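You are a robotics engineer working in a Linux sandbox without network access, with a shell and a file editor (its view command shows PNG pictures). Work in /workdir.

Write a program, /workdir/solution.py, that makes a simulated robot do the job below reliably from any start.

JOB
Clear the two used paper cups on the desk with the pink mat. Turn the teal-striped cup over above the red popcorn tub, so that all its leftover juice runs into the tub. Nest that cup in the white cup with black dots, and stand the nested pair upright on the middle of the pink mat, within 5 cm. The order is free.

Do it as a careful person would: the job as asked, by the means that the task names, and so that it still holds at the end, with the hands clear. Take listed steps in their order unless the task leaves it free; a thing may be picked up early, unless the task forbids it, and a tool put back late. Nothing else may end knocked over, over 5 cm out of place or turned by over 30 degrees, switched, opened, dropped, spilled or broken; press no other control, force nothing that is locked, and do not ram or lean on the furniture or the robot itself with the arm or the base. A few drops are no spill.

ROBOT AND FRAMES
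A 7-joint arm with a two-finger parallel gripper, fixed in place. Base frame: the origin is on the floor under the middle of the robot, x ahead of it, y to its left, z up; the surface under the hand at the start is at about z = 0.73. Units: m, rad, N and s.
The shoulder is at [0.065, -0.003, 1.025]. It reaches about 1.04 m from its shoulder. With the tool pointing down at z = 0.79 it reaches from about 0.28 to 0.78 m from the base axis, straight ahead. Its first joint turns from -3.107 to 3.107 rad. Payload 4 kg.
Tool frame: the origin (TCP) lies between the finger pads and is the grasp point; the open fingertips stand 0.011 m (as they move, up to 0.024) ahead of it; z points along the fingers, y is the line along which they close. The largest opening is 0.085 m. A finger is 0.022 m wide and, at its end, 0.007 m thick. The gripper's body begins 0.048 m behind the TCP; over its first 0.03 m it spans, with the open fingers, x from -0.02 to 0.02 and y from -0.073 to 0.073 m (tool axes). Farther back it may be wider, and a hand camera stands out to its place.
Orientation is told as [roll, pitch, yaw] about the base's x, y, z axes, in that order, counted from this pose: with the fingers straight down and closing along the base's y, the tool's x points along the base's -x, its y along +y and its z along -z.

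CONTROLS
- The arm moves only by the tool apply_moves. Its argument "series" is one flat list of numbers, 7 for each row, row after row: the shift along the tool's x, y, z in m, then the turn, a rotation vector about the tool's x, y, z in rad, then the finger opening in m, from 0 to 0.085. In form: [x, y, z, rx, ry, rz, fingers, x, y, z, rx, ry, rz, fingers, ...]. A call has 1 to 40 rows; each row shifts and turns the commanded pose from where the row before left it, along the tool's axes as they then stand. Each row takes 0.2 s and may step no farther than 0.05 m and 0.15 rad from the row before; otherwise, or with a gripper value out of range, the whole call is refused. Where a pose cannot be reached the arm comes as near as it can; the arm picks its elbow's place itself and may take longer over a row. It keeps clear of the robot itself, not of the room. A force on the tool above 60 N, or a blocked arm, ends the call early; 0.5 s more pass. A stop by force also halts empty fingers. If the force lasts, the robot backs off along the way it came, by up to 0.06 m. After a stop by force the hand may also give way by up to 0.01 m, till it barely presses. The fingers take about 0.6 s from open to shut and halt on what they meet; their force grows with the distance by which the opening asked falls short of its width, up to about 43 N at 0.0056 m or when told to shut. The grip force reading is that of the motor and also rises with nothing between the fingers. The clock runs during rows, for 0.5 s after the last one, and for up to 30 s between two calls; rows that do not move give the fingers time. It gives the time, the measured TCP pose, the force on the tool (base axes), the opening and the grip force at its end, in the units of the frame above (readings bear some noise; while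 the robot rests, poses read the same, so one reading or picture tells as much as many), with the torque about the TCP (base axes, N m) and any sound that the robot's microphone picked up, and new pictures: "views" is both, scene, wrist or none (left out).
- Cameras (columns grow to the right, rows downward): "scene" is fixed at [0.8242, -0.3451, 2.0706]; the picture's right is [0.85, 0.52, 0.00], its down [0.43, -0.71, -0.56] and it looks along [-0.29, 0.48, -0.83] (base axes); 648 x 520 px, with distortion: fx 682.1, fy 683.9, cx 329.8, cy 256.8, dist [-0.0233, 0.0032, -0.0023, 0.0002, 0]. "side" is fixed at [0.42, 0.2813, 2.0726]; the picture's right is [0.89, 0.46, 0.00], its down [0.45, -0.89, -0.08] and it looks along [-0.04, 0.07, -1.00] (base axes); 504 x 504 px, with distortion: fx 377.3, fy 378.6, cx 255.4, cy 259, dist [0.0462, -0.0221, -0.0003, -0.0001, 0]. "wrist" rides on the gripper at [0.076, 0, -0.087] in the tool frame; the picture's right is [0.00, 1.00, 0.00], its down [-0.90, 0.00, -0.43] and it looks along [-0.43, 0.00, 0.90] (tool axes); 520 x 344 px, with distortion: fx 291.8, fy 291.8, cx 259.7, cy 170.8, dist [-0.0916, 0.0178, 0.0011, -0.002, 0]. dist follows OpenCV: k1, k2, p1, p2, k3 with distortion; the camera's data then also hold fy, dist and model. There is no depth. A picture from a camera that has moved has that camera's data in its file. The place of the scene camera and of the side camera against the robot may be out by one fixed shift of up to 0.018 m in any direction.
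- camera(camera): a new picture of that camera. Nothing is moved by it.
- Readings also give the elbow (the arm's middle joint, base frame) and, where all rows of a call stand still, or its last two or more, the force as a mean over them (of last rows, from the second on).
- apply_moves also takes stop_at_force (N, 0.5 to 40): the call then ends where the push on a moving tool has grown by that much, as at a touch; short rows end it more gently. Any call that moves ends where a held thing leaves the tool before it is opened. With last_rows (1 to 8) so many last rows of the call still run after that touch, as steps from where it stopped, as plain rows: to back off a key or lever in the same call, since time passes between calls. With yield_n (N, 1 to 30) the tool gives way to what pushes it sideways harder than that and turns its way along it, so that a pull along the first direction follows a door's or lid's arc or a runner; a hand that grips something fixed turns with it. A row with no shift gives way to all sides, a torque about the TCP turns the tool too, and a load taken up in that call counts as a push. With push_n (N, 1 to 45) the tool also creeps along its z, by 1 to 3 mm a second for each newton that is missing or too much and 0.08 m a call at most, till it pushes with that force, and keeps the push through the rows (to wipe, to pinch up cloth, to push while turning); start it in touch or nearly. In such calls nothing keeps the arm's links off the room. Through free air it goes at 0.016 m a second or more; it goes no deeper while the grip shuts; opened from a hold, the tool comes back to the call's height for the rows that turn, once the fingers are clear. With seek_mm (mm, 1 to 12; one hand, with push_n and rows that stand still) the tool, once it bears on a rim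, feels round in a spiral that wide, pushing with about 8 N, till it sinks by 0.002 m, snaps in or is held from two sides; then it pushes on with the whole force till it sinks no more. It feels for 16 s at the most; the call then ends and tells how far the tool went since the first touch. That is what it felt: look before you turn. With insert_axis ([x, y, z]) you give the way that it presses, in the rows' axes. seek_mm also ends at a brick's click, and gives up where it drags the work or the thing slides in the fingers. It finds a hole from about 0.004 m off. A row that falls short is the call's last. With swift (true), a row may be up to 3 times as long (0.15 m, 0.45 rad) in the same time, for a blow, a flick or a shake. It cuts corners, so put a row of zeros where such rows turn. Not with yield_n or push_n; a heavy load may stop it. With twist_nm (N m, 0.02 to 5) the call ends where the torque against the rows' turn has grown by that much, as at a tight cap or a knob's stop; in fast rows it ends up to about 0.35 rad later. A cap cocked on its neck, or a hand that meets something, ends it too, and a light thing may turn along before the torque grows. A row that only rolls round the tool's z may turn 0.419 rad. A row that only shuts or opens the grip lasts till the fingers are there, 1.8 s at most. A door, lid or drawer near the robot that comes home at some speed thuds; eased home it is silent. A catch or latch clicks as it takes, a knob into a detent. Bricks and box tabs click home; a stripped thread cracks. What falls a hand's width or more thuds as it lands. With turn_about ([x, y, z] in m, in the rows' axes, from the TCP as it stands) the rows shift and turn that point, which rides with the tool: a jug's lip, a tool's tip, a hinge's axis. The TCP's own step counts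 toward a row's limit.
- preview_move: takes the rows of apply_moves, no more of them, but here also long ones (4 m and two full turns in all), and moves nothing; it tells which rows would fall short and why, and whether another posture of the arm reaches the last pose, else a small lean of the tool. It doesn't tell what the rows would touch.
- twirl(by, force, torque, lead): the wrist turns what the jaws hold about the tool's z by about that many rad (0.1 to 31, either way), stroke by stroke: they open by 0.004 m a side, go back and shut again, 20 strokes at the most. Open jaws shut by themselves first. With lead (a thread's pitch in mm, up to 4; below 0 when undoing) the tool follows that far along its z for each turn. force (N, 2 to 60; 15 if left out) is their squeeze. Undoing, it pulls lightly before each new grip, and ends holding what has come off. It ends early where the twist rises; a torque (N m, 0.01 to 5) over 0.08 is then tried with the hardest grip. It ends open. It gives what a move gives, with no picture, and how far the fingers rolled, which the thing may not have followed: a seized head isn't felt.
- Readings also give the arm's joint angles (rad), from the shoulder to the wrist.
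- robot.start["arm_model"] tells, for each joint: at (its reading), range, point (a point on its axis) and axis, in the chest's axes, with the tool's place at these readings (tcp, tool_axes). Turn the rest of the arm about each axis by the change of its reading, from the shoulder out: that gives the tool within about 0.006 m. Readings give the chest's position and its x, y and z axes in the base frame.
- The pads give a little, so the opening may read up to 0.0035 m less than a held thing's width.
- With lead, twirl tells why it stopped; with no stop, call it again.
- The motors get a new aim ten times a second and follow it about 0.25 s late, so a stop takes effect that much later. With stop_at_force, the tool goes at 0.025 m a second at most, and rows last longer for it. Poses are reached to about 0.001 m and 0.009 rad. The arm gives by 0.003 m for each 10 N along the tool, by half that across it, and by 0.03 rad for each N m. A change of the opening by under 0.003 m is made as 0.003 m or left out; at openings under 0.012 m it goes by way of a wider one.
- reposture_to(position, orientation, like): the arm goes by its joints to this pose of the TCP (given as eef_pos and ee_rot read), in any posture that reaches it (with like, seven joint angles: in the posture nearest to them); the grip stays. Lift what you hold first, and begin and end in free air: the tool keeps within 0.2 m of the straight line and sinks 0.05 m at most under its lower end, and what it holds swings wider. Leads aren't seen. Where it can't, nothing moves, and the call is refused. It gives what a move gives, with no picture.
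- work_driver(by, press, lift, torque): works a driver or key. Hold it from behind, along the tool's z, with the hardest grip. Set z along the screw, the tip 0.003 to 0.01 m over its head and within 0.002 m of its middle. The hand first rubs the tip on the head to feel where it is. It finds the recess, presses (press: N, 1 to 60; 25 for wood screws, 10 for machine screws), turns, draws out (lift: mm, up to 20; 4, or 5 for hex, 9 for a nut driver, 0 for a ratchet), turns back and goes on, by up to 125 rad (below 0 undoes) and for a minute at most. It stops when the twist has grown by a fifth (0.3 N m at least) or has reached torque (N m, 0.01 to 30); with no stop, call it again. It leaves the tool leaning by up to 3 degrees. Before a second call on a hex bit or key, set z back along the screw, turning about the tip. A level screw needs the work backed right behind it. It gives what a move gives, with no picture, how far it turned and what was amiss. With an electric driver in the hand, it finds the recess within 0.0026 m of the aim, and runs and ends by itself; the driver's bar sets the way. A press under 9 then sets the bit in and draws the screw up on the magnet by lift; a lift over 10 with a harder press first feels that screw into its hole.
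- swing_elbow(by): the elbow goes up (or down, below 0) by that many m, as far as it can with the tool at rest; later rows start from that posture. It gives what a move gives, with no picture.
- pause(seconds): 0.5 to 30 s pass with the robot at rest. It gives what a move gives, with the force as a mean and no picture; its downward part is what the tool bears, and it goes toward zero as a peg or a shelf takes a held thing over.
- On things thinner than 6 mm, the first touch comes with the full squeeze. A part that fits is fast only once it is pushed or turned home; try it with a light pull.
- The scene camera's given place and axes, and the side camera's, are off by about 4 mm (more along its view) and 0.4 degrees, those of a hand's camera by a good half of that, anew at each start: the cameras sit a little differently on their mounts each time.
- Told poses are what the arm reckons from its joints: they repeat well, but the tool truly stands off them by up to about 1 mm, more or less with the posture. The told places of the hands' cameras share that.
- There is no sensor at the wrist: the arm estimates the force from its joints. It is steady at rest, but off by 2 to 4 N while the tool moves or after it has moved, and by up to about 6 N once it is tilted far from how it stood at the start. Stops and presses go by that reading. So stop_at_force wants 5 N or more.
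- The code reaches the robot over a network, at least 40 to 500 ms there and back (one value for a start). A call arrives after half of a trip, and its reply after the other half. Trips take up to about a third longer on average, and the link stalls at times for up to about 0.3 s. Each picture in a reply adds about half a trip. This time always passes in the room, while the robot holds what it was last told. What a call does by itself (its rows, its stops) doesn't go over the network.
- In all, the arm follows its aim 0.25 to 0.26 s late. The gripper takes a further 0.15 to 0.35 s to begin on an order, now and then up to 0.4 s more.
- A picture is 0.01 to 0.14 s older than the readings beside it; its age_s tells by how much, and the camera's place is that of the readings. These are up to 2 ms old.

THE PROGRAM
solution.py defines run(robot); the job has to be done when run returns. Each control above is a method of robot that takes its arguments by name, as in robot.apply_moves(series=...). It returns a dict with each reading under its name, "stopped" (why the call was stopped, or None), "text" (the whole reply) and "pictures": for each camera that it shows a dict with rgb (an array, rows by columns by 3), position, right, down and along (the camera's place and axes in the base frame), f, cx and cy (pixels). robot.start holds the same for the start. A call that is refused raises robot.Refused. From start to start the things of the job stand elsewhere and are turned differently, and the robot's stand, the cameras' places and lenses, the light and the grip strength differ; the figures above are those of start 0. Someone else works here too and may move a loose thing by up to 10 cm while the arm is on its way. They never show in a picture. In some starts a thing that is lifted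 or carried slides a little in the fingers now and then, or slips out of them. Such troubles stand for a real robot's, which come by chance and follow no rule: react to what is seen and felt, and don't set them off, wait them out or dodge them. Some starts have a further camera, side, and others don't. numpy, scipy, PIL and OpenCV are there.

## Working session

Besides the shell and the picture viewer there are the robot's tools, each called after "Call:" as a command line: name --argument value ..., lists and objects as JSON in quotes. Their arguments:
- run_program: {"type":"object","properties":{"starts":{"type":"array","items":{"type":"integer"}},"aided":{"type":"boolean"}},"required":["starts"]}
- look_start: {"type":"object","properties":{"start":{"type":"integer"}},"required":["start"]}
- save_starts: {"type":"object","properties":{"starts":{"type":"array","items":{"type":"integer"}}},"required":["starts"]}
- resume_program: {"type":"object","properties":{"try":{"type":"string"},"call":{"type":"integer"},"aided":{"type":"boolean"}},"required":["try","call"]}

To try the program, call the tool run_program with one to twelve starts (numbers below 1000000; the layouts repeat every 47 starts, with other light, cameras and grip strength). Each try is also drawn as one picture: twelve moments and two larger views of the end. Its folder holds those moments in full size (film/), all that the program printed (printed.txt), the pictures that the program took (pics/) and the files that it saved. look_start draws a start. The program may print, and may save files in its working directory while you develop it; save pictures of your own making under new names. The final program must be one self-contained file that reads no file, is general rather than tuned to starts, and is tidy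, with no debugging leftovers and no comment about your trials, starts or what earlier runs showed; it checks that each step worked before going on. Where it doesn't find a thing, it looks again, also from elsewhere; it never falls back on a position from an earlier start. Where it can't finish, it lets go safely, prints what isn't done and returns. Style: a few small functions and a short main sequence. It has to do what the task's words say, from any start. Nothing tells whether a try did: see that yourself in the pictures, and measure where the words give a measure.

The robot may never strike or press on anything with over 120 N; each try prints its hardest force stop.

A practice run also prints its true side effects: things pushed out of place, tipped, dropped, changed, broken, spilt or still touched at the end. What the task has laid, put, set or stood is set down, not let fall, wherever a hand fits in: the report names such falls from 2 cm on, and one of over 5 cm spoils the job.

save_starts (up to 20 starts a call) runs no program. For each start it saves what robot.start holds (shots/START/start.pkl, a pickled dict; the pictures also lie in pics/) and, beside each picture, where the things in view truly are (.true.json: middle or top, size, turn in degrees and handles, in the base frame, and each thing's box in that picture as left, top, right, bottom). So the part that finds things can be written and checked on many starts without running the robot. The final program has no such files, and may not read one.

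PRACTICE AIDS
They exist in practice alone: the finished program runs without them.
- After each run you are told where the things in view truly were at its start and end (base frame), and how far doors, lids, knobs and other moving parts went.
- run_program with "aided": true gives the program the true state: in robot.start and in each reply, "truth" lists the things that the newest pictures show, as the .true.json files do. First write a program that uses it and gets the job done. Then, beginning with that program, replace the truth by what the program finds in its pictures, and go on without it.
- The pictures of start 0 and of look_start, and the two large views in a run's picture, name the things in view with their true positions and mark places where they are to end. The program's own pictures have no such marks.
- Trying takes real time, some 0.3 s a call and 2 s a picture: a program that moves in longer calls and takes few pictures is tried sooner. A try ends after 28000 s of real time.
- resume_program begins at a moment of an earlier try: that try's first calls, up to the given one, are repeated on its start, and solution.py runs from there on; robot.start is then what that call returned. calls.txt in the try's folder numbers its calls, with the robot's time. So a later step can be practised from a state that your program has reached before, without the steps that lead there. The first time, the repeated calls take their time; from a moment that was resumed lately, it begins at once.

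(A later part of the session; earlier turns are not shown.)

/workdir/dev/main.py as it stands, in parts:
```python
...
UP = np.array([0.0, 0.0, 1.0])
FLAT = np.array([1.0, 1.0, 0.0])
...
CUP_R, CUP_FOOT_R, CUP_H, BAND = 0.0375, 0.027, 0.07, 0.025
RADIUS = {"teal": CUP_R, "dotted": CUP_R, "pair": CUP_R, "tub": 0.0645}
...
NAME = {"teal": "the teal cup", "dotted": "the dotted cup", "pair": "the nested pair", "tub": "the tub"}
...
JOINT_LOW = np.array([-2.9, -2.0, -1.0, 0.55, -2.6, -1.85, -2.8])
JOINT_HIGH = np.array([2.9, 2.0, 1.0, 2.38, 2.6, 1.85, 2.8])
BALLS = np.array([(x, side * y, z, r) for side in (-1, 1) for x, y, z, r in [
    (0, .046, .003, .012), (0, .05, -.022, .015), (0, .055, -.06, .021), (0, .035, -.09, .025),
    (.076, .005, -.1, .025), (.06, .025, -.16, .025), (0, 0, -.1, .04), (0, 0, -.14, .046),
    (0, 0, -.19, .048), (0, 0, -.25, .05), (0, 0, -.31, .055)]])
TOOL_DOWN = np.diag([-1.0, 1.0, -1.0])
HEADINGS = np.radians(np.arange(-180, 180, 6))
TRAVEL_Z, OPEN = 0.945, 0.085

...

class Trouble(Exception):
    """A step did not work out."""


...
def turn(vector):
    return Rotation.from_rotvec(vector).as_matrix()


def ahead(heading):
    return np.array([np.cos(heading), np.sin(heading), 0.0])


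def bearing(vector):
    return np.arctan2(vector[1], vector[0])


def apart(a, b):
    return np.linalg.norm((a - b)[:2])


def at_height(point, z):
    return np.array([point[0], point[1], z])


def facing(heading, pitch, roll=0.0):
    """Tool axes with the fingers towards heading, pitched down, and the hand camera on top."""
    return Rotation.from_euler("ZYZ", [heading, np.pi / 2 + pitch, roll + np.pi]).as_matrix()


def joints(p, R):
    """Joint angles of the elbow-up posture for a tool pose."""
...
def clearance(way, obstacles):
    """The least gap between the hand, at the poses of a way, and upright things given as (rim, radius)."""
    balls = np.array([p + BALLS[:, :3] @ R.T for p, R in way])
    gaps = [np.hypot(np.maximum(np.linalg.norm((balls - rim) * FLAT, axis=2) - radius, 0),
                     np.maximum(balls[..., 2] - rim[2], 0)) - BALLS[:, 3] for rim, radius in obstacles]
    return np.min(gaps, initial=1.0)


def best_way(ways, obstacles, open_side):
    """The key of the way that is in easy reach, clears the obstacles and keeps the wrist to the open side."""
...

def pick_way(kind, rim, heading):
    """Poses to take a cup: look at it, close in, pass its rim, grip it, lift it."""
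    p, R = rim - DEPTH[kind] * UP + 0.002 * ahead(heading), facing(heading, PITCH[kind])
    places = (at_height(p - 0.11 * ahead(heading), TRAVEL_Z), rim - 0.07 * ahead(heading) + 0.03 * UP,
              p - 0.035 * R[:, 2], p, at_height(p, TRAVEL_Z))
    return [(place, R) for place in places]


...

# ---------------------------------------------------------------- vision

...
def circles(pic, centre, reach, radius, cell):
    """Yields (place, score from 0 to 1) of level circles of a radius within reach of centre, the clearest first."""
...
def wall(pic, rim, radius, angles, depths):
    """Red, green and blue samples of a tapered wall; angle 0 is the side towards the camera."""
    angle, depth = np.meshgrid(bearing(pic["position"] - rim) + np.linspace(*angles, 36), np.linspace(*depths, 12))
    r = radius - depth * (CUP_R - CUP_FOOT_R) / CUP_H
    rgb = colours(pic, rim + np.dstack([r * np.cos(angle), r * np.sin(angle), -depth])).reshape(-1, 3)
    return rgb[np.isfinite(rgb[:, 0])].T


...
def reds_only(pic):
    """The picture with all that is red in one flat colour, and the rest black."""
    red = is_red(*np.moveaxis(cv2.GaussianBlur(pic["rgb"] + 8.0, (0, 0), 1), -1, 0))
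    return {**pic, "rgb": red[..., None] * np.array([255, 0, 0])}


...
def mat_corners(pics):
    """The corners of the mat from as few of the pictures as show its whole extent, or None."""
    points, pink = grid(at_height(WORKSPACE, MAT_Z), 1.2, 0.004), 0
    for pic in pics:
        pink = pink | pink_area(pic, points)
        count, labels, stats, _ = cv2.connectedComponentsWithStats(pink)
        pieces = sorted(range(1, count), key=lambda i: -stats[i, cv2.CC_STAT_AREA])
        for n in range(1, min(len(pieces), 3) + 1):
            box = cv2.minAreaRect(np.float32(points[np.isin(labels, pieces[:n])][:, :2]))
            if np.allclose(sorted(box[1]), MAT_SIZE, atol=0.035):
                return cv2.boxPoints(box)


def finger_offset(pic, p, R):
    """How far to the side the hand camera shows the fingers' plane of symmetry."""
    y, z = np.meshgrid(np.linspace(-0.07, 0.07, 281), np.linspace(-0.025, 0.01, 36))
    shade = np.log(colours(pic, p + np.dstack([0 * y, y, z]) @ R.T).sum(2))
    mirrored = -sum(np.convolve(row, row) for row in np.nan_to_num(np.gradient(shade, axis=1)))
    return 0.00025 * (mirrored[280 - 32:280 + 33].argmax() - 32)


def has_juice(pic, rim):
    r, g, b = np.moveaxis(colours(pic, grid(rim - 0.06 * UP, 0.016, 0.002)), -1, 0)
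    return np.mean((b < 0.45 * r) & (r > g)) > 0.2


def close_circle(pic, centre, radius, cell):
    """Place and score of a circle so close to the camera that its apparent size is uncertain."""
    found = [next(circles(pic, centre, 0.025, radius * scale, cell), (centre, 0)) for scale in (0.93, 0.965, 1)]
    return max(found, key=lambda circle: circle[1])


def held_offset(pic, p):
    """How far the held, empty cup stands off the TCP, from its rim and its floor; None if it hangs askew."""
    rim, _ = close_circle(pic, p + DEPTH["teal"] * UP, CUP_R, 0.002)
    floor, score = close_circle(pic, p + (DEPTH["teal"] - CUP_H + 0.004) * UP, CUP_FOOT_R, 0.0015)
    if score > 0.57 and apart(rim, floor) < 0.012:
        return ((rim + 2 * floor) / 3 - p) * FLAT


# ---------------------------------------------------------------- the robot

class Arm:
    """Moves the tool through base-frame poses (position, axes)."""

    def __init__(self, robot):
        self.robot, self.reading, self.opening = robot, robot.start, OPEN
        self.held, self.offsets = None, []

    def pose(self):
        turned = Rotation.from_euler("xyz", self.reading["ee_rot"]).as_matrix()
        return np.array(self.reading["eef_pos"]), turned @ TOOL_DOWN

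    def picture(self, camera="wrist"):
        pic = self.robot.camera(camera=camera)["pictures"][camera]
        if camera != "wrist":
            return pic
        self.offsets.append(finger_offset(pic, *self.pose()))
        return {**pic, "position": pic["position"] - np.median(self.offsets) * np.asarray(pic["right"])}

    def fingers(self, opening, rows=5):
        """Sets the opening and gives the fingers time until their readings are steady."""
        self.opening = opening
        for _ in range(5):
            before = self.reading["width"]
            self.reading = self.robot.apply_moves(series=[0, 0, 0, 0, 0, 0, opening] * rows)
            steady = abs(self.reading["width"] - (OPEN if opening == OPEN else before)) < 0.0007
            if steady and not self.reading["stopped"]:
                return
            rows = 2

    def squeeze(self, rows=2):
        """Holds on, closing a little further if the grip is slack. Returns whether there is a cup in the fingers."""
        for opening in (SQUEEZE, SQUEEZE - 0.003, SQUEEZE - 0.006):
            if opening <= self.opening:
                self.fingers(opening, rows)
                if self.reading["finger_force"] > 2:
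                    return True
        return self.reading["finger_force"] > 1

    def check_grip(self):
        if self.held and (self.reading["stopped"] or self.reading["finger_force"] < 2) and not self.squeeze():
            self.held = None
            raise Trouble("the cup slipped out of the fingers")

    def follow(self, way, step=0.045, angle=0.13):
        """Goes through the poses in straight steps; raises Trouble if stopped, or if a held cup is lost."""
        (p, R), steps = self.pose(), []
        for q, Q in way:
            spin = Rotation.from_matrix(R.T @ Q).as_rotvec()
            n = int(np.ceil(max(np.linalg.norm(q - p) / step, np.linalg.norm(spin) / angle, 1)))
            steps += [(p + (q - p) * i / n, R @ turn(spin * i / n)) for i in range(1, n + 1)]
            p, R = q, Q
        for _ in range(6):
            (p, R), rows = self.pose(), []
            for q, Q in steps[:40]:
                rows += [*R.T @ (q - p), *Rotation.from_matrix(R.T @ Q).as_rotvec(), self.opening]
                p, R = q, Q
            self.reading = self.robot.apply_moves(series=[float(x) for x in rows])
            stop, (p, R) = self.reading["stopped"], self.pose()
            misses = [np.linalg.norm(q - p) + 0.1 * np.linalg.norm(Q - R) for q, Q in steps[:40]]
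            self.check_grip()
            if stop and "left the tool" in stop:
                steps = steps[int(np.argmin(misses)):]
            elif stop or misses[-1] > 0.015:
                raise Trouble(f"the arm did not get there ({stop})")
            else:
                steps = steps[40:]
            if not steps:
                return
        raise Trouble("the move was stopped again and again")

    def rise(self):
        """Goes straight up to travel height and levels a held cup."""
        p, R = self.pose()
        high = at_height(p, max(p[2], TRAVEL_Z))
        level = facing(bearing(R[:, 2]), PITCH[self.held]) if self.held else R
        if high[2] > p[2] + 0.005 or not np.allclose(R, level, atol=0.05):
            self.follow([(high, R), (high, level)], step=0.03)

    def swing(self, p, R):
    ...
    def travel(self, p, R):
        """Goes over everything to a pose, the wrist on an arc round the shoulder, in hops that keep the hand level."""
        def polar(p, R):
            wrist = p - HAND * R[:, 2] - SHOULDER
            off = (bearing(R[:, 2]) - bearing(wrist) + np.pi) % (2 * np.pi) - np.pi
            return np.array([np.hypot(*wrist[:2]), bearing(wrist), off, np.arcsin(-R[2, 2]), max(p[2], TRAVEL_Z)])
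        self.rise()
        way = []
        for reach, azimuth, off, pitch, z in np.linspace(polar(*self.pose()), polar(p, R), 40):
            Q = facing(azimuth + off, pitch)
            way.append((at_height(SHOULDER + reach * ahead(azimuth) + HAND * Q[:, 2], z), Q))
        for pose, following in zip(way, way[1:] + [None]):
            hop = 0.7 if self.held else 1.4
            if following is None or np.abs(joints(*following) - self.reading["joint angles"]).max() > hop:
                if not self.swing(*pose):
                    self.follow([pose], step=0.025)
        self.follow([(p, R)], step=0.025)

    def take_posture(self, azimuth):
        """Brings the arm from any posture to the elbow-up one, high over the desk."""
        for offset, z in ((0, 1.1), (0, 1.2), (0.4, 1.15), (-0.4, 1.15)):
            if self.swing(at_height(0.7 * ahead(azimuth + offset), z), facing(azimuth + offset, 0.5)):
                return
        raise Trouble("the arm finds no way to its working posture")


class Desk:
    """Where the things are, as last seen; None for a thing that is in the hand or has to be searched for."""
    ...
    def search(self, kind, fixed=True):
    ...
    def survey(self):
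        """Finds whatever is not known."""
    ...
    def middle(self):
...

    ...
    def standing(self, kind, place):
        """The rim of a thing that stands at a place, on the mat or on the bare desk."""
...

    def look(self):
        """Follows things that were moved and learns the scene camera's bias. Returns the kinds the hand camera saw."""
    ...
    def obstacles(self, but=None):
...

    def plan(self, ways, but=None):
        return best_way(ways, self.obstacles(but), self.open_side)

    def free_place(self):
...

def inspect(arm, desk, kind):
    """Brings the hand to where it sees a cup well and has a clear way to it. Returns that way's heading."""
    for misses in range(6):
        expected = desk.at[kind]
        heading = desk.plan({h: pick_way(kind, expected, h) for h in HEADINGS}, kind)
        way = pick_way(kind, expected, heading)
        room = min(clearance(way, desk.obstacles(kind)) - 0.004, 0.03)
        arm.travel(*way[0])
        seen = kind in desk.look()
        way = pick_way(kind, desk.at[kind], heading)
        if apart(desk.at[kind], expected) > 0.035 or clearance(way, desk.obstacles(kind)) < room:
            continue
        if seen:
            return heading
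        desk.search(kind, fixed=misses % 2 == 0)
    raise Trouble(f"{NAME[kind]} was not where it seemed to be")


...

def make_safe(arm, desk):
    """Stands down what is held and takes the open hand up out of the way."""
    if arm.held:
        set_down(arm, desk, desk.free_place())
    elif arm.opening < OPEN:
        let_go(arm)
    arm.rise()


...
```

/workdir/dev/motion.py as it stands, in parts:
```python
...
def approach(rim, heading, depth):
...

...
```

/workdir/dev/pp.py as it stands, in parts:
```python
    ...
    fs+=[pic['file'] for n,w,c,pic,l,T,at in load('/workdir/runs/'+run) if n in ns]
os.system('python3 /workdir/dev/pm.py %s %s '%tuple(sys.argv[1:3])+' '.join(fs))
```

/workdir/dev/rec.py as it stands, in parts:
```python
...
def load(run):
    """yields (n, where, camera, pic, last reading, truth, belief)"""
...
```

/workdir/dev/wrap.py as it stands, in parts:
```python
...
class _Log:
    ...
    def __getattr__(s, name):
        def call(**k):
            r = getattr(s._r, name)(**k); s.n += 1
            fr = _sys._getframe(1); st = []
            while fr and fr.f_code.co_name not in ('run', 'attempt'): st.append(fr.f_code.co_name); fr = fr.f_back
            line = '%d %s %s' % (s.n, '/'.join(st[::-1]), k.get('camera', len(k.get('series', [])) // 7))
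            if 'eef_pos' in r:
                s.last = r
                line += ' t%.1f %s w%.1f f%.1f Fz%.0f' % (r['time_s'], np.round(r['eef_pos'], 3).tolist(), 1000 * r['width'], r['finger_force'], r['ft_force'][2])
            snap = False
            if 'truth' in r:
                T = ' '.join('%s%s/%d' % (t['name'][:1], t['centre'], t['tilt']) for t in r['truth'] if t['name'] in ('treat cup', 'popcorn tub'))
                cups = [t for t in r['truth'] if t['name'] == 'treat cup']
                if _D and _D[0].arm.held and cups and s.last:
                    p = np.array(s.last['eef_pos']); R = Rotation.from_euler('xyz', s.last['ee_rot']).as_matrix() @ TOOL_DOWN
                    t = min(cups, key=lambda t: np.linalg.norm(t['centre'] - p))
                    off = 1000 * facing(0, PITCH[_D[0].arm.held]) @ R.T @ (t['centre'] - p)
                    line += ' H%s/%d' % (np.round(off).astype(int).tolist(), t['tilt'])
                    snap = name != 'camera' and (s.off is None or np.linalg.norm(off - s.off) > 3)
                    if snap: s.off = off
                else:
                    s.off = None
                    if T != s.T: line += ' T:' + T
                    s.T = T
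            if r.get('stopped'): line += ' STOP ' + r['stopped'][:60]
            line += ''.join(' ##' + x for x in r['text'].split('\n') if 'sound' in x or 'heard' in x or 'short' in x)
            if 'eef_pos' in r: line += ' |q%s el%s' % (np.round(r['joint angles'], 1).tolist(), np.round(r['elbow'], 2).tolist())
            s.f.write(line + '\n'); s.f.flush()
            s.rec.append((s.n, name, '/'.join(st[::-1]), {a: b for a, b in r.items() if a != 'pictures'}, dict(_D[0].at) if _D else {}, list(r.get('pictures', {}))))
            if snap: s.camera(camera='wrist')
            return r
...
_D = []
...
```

```bash
cd /workdir && cp dev/main.py dev/main_v2.py && python3 - <<'E'
s=open('dev/main.py').read()
def rep(a,b):
    global s
    assert s.count(a)==1, a
    s=s.replace(a,b)
def between(a,b,new):
    global s
    i=s.index(a); j=s.index(b,i) if b else len(s)
    s=s[:i]+new+s[j:]
between('TRAVEL_Z, OPEN =','class Trouble','''TRAVEL_Z, OPEN, AJAR = 0.96, 0.085, 0.036

# A cup is pinched by its wall, with the lower corners of the pads: the fingers' pitch, the corners' place in the
# tool frame and their depth under the rim, and the slope of the wall.
PITCH, CORNER, BITE, TAPER = np.radians(40), np.array([-0.011, 0.0, 0.024]), 0.015, (CUP_R - CUP_FOOT_R) / CUP_H
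SIDES = (-1, 1)


''')
between('def pick_way(','# ---------------------------------------------------------------- vision','''def pinch(rim, heading, side):
    """The pose that holds an upright cup by its left (side 1) or right (side -1) wall."""
    lean = turn(-side * TAPER * ahead(heading))
    R = lean @ facing(heading, PITCH)
    wall_top = rim + side * (CUP_R - 0.002) * ahead(heading + np.pi / 2)
    return wall_top - BITE * lean[:, 2] + 0.0025 * ahead(heading) - R @ CORNER, R


def held_cup(R, side):
    """The offset of a pinched cup's rim from the TCP, and its axis, with the tool at axes R."""
    p, level = pinch(np.zeros(3), 0.0, side)
    return -R @ level.T @ p, R @ level.T @ UP


def pick_way(rim, heading, side):
    """Poses to take a cup: look at it, close in, pinch it, lift it."""
    p, R = pinch(rim, heading, side)
    places = (at_height(p - 0.15 * ahead(heading), TRAVEL_Z), p - 0.06 * ahead(heading) + 0.04 * UP,
              p, at_height(p, TRAVEL_Z))
    return [(place, R) for place in places]


def nest_way(rim, heading, side):
    """Poses to nest the held cup: see the other cup beyond it, hover, seat it."""
    above, R = pinch(rim + (CUP_H + 0.018) * UP, heading, side)
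    return [(above - 0.18 * ahead(heading), R), (above, R), pinch(rim + (BAND + 0.002) * UP, heading, side)]


def pour_way(tub, heading, side, step=5):
    """Poses to see the tub, then to roll the held cup upside down, its lip over the tub's middle and just clear of it."""
    level, way = pinch(tub, heading, side)[1], []
    for roll in np.radians(range(0, 171, step)):
        raised = np.interp(roll, np.radians((15, 170)), (0, PITCH + np.radians(15)))
        R = turn(-raised * ahead(heading + np.pi / 2)) @ level @ turn(side * roll * UP)
        rim, up = held_cup(R, side)
        tipping = ahead(bearing(up) if roll else heading - side * np.pi / 2)
        slope = tipping * up[2] - UP * np.hypot(*up[:2])
        lip, foot = rim + CUP_R * slope, rim - CUP_H * up + CUP_FOOT_R * slope
        lowest = min(lip[2], foot[2], (BALLS[:, :3] @ R[2] - BALLS[:, 3]).min())
        way.append((tub - 0.012 * tipping - lip * FLAT + (0.02 - lowest) * UP, R))
    return [(way[0][0] - 0.17 * ahead(heading) + 0.03 * UP, level)] + way


''')
rep('r = radius - depth * (CUP_R - CUP_FOOT_R) / CUP_H','r = radius - depth * TAPER')
between('def held_offset(','# ---------------------------------------------------------------- the robot','''def held_offset(pic, expected):
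    """How far the held, empty cup hangs off its expected rim, from its rim and its floor; None if it hangs askew."""
    rim, _ = close_circle(pic, expected, CUP_R, 0.002)
    floor, score = close_circle(pic, expected - (CUP_H - 0.004) * UP, CUP_FOOT_R, 0.0015)
    print('held', np.round(1000*(rim-expected)[:2]), np.round(1000*(floor-expected)[:2]), round(float(_),2), round(float(score),2))
    if score > 0.4 and apart(rim, floor) < 0.012:
        return ((rim + 2 * floor) / 3 - expected) * FLAT


''')
between('class Arm:','    def follow(','''class Arm:
    """Moves the tool through base-frame poses (position, axes)."""

    def __init__(self, robot):
        self.robot, self.reading, self.opening = robot, robot.start, OPEN
        self.held, self.side, self.offsets = None, 1, []

    def pose(self):
        turned = Rotation.from_euler("xyz", self.reading["ee_rot"]).as_matrix()
        return np.array(self.reading["eef_pos"]), turned @ TOOL_DOWN

    def held_rim(self):
        p, R = self.pose()
        return p + held_cup(R, self.side)[0]

    def picture(self, camera="wrist"):
        pic = self.robot.camera(camera=camera)["pictures"][camera]
        if camera != "wrist":
            return pic
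        if not self.held:
            self.offsets.append(finger_offset(pic, *self.pose()))
        return {**pic, "position": pic["position"] - np.median(self.offsets) * np.asarray(pic["right"])}

    def fingers(self, opening):
        """Sets the opening and gives the fingers time until their readings are steady."""
        self.opening = opening
        for rows in (4, 1, 2, 2, 2):
            before = self.reading["width"]
            self.reading = self.robot.apply_moves(series=[0, 0, 0, 0, 0, 0, opening] * rows)
            if rows < 4 and abs(self.reading["width"] - before) < 0.0007 and not self.reading["stopped"]:
                return

    def gripping(self):
        return self.reading["width"] > 0.002 and self.reading["finger_force"] > 1

    def check_grip(self):
        if self.held and (self.reading["stopped"] or not self.gripping()):
            self.fingers(self.opening)
            if not self.gripping():
                self.held = None
                raise Trouble("the cup slipped out of the fingers")

''')
rep('''        level = facing(bearing(R[:, 2]), PITCH[self.held]) if self.held else R
        if high[2] > p[2] + 0.005 or not np.allclose(R, level, atol=0.05):
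            self.follow([(high, R), (high, level)], step=0.03)
''','''        tipped = self.held and held_cup(R, self.side)[1][2] < 0.99
        if high[2] > p[2] + 0.005 or tipped:
            self.follow([(high, R), (high, pinch(p, bearing(R[:, 2]), self.side)[1] if tipped else R)], step=0.03)
''')
rep('''off, np.arcsin(-R[2, 2]), max(p[2], TRAVEL_Z)])''','''off, np.arcsin(-R[2, 2]),
                             np.arctan2(R[2, 1], R[2, 0]), max(p[2], TRAVEL_Z)])''')
rep('''        for reach, azimuth, off, pitch, z in np.linspace(polar(*self.pose()), polar(p, R), 40):
            Q = facing(azimuth + off, pitch)''','''        for reach, azimuth, off, pitch, roll, z in np.linspace(polar(*self.pose()), polar(p, R), 40):
            Q = facing(azimuth + off, pitch, -roll)''')
rep('''    def plan(self, ways, but=None):
        return best_way(ways, self.obstacles(but), self.open_side)
''','''    def plan(self, way_to, rim, sides, but=None):
        """The heading and side of the best way to a rim."""
        ways = {(heading, side): way_to(rim, heading, side) for heading in HEADINGS for side in sides}
        return best_way(ways, self.obstacles(but), self.open_side)
''')
between('def inspect(','def make_safe(','''def approach(arm, desk, kind, way_to, sides):
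    """Goes to the start of a way to a thing, until the thing is seen there and the way is clear.
    Returns the way's heading and side."""
    for misses in range(6):
        expected = desk.at[kind]
        choice = desk.plan(way_to, expected, sides, kind)
        way = way_to(expected, *choice)
        room = min(clearance(way, desk.obstacles(kind)) - 0.004, 0.03)
        arm.travel(*way[0])
        seen = kind in desk.look()
        way = way_to(desk.at[kind], *choice)
        if apart(desk.at[kind], expected) > 0.03 or clearance(way, desk.obstacles(kind)) < room:
            continue
        if seen:
            return choice
        if arm.held:
            break
        desk.search(kind, fixed=misses % 2 == 0)
    desk.at[kind] = None
    raise Trouble(f"{NAME[kind]} was not where it seemed to be")


def pick(arm, desk, kind, heading, side):
    """Pinches the wall of an approached cup, once it is seen to stand still, and lifts it."""
    expected, arm.opening = desk.at[kind], AJAR
    arm.follow(pick_way(expected, heading, side)[1:2], step=0.03)
    rim, score = close_circle(arm.picture(), expected, CUP_R, 0.003)
    print('near', np.round(1000*(rim-expected)[:2]), round(float(score),2))
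    if score < 0.45 or apart(rim, expected) > 0.008:
        raise Trouble(f"{NAME[kind]} has moved")
    rim = close_circle(arm.picture(), rim, CUP_R, 0.001)[0]
    p, R = pinch(rim, heading, side)
    arm.follow([(p + 0.02 * UP - 0.01 * ahead(heading), R), (p, R)], step=0.02)
    arm.fingers(0.0)
    if not arm.gripping():
        raise Trouble(f"the fingers did not take {NAME[kind]}")
    arm.held, arm.side, desk.at[kind] = kind, side, None
    arm.follow([(p + 0.015 * UP, R)], step=0.008)


def let_go(arm):
    arm.held = None
    arm.fingers(AJAR)
    p, R = arm.pose()
    arm.follow([(p + 0.04 * UP, R)], step=0.02)


def set_down(arm, desk, place):
    """Stands the held cup at a place."""
    kind, rim = arm.held, desk.standing(arm.held, place)
    *_, (p, R), above = pick_way(rim + 0.001 * UP, *desk.plan(pick_way, rim, [arm.side]))
    arm.travel(*above)
    arm.follow([(p + 0.02 * UP, R)], step=0.03)
    arm.follow([(p, R)], step=0.007)
    desk.at[kind] = rim
    let_go(arm)


def centre(arm, desk, kind):
    """Stands a cup on the middle of the mat, unless it is seen to stand there."""
    for _ in range(3):
        choice = approach(arm, desk, kind, pick_way, SIDES)
        if apart(desk.at[kind], desk.middle()) < 0.025:
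            return
        pick(arm, desk, kind, *choice)
        set_down(arm, desk, desk.middle())
    raise Trouble(f"{NAME[kind]} does not stay on the middle of the mat")


def rough_pour_way(tub, heading, side):
    return pour_way(tub, heading, side, step=34)


def pour(arm, desk):
    """Turns the held cup over above the tub, once the tub is seen under its lip."""
    choice = approach(arm, desk, "tub", rough_pour_way, [arm.side])
    _, *way = pour_way(desk.at["tub"], *choice)
    for part in (way[:1], way[1:5], way[5:9]):
        arm.follow(part, step=0.025, angle=0.1)
        pic = arm.picture()
        found, score = next(circles(reds_only(pic), desk.at["tub"], 0.12, RADIUS["tub"], 0.003), (0, 0))
        print('tub', np.round(1000*(found-desk.at["tub"])[:2]), round(float(score),2))
    arm.follow(way[9:24], step=0.02, angle=0.05)
    arm.picture()
    arm.follow(way[24:] + way[-1:] * 12, step=0.02, angle=0.1)
    arm.picture()
    arm.follow(way[::-2])
    if has_juice(arm.picture(), arm.held_rim()):
        raise Trouble("there is still juice in the teal cup")


def nest(arm, desk):
    """Lowers the held cup into the dotted one, allowing for how it hangs in the fingers, and lets go."""
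    choice = approach(arm, desk, "dotted", nest_way, [arm.side])
    _, (above, R), (inside, _) = nest_way(desk.at["dotted"], *choice)
    for places, step in (([above], 0.03), ([above, inside], 0.008)):
        offset = held_offset(arm.picture(), arm.held_rim())
        if offset is None:
            raise Trouble("the teal cup has tipped in the fingers")
        arm.follow([(place - offset, R) for place in places], step=step)
    let_go(arm)


# ---------------------------------------------------------------- the job

def get_ready(arm, desk):
    """find the things and take up a working posture"""
    arm.take_posture(bearing(desk.at["dotted"]))


def centre_dotted(arm, desk):
    """stand the dotted cup on the middle of the mat"""
    centre(arm, desk, "dotted")


def empty_and_nest(arm, desk):
    """pour the juice into the tub and nest the teal cup in the dotted one"""
    sides = SIDES if desk.poured else desk.plan(rough_pour_way, desk.at["tub"], SIDES, "tub")[1:]
    pick(arm, desk, "teal", *approach(arm, desk, "teal", pick_way, sides))
    if not desk.poured:
        pour(arm, desk)
        desk.poured = True
    nest(arm, desk)
    desk.at = {"pair": desk.standing("pair", desk.at["dotted"]), "tub": desk.at["tub"]}
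    try:
        approach(arm, desk, "pair", pick_way, SIDES)
    except Trouble:
        desk.at = {"teal": None, "dotted": None, "tub": desk.at["tub"]}
        raise


def centre_pair(arm, desk):
    """leave the nested pair on the middle of the mat"""
    p, R = arm.pose()
    arm.follow([(p + 0.08 * UP, R)])


''')
rep('''    elif arm.opening < OPEN:
''','''    elif arm.opening < AJAR:
''')
rep('tries=8','tries=3')
open('dev/main.py','w').write(s)
w=open('dev/wrap.py').read()
w=w.replace("off = 1000 * facing(0, PITCH[_D[0].arm.held]) @ R.T @ (t['centre'] - p)","o, up = held_cup(R, _D[0].arm.side); off = 1000 * pinch(p, 0., _D[0].arm.side)[1] @ R.T @ (t['centre'] - p - o + .035 * up)")
open('dev/wrap.py','w').write(w)
E
cat > dev/t7.py <<'E'
import sys,pickle,json,time
sys.path.insert(0,'/workdir/dev')
from main import *
class R_: pass
def ex(way):
    q=np.array([joints(p,R) for p,R in way]); return np.maximum(JOINT_LOW-q,q-JOINT_HIGH).max()
for side in SIDES:
  p,R=pinch(np.zeros(3),0.,side); print(np.round(p,4),np.allclose(R,facing(bearing(R[:,2]),np.arcsin(-R[2,2]),-np.arctan2(R[2,1],R[2,0]))))
  print([(round(float(np.degrees(np.arccos(min(1,held_cup(R,side)[1][2]))))),round(float(np.degrees(bearing(held_cup(R,side)[1])))),round(1000*p[2])) for p,R in pour_way(np.zeros(3),0.,side)[1::3]+pour_way(np.zeros(3),0.,side)[-1:]])
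for s in range(20):
    d=pickle.load(open(f'/workdir/shots/{s}/start.pkl','rb'))
    r=R_(); r.start=d; r.camera=lambda camera:{'pictures':d['pictures']}
    arm=Arm(r); desk=Desk(arm); desk.survey()
    o='%2d'%s
    def rep(name,way_to,rim,sides,but):
        global o
        t=time.time(); k=desk.plan(way_to,rim,sides,but); t=time.time()-t; way=way_to(rim,*k)
        o+=' | %s h%4d%+d ex%5.2f gap%3d'%(name,np.degrees(k[0]),k[1],ex(way),min(999,1000*clearance(way,desk.obstacles(but)))); return k[1:]
    sd=rep('dot',pick_way,desk.at['dotted'],SIDES,'dotted')
    desk.at['dotted']=desk.standing('dotted',desk.middle())
    rep('set',pick_way,desk.at['dotted'],sd,'dotted')
    sd=rep('pour',rough_pour_way,desk.at['tub'],SIDES,'tub')
    rep('teal',pick_way,desk.at['teal'],sd,'teal')
    desk.at['teal']=None
    rep('nest',nest_way,desk.at['dotted'],sd,'dotted')
    print(o)
E
python3 dev/t7.py
```

```text
[-0.0088 -0.0368  0.0088] True
[(0, 170, 99), (12, 102, 110), (25, 118, 118), (39, 124, 120), (54, 129, 117), (69, 132, 108), (84, 135, 95), (99, 138, 93), (114, 141, 89), (128, 146, 110), (142, 154, 130), (153, 170, 147), (156, 178, 157)]
[-0.0088  0.0368  0.0088] True
[(0, 174, 99), (12, -102, 110), (25, -118, 118), (39, -124, 120), (54, -129, 117), (69, -132, 108), (84, -135, 95), (99, -138, 93), (114, -141, 89), (128, -146, 110), (142, -154, 130), (153, -170, 147), (156, -178, 157)]
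 0 | dot h  48+1 ex-0.52 gap113 | set h  90+1 ex-0.10 gap364 | pour h  66-1 ex 0.02 gap207 | teal h 102-1 ex-0.19 gap 54 | nest h  90-1 ex-0.16 gap300
 1 | dot h  48+1 ex-0.41 gap104 | set h 102+1 ex-0.14 gap403 | pour h  48-1 ex-0.23 gap 59 | teal h  78-1 ex-0.18 gap241 | nest h  90-1 ex-0.13 gap391
 2 | dot h  84+1 ex-0.17 gap121 | set h 108+1 ex-0.13 gap397 | pour h  54-1 ex-0.16 gap 85 | teal h  78-1 ex-0.15 gap158 | nest h 102-1 ex-0.24 gap400
 3 | dot h   6+1 ex-0.21 gap 84 | set h  90+1 ex-0.21 gap190 | pour h  -6-1 ex-0.01 gap260 | teal h  24-1 ex-0.18 gap 98 | nest h  66-1 ex-0.16 gap298
 4 | dot h  59-1 ex-0.21 gap132 | set h  90-1 ex-0.13 gap239 | pour h  48-1 ex-0.01 gap221 | teal h  90-1 ex-0.07 gap117 | nest h 102-1 ex-0.23 gap355
 5 | dot h  90+1 ex-0.16 gap103 | set h 114+1 ex-0.18 gap388 | pour h  59-1 ex-0.00 gap249 | teal h  42-1 ex-0.16 gap 50 | nest h 102-1 ex-0.19 gap312
 6 | dot h  42-1 ex-0.16 gap 70 | set h  72-1 ex-0.00 gap371 | pour h  54-1 ex 0.02 gap157 | teal h -59-1 ex-0.13 gap106 | nest h 102-1 ex-0.23 gap340
 7 | dot h  29-1 ex-0.39 gap 76 | set h  66-1 ex-0.01 gap260 | pour h  66-1 ex 0.02 gap210 | teal h 108-1 ex-0.21 gap 50 | nest h  96-1 ex-0.19 gap264
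 8 | dot h  66+1 ex-0.17 gap 53 | set h 114+1 ex-0.19 gap381 | pour h  54-1 ex-0.09 gap 64 | teal h  66-1 ex-0.17 gap191 | nest h 102-1 ex-0.23 gap320
 9 | dot h  29+1 ex-0.24 gap 57 | set h 114+1 ex-0.16 gap282 | pour h  59-1 ex 0.01 gap186 | teal h -24-1 ex-0.21 gap 84 | nest h 102-1 ex-0.20 gap279
10 | dot h  29-1 ex-0.22 gap 95 | set h  66-1 ex-0.04 gap267 | pour h  54-1 ex-0.12 gap144 | teal h  72-1 ex-0.22 gap107 | nest h  96-1 ex-0.24 gap358
11 | dot h  42-1 ex-0.14 gap 50 | set h  96-1 ex-0.16 gap247 | pour h  59-1 ex 0.00 gap178 | teal h -24-1 ex-0.17 gap 86 | nest h 102-1 ex-0.18 gap281
12 | dot h  42+1 ex-0.14 gap 87 | set h 114+1 ex-0.17 gap217 | pour h  59-1 ex-0.01 gap114 | teal h -48-1 ex-0.14 gap123 | nest h 102-1 ex-0.23 gap247
13 | dot h  36+1 ex-0.14 gap 47 | set h  90+1 ex-0.08 gap331 | pour h  72-1 ex 0.01 gap243 | teal h  59-1 ex-0.23 gap 50 | nest h  96-1 ex-0.22 gap268
14 | dot h  29-1 ex-0.53 gap248 | set h  96-1 ex-0.19 gap224 | pour h  48-1 ex-0.04 gap140 | teal h  84-1 ex-0.15 gap 72 | nest h 102-1 ex-0.23 gap306
15 | dot h  42+1 ex-0.46 gap273 | set h 114+1 ex-0.16 gap335 | pour h  48-1 ex-0.06 gap 68 | teal h  66-1 ex-0.18 gap 51 | nest h 102-1 ex-0.23 gap324
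16 | dot h 108-1 ex-0.15 gap 62 | set h  66-1 ex-0.04 gap317 | pour h  78-1 ex-0.17 gap 59 | teal h  84-1 ex-0.15 gap279 | nest h  96-1 ex-0.24 gap251
17 | dot h  36+1 ex-0.37 gap 37 | set h 108+1 ex-0.20 gap258 | pour h  59-1 ex-0.05 gap 98 | teal h -29-1 ex-0.15 gap114 | nest h  96-1 ex-0.21 gap295
18 | dot h  66+1 ex-0.21 gap 99 | set h 102+1 ex-0.13 gap284 | pour h  66-1 ex 0.01 gap124 | teal h -54-1 ex-0.10 gap 64 | nest h  96-1 ex-0.23 gap262
19 | dot h -18+1 ex-0.08 gap 99 | set h  84+1 ex-0.20 gap224 | pour h  -6-1 ex-0.03 gap209 | teal h  18-1 ex-0.18 gap100 | nest h  66-1 ex-0.24 gap326
```

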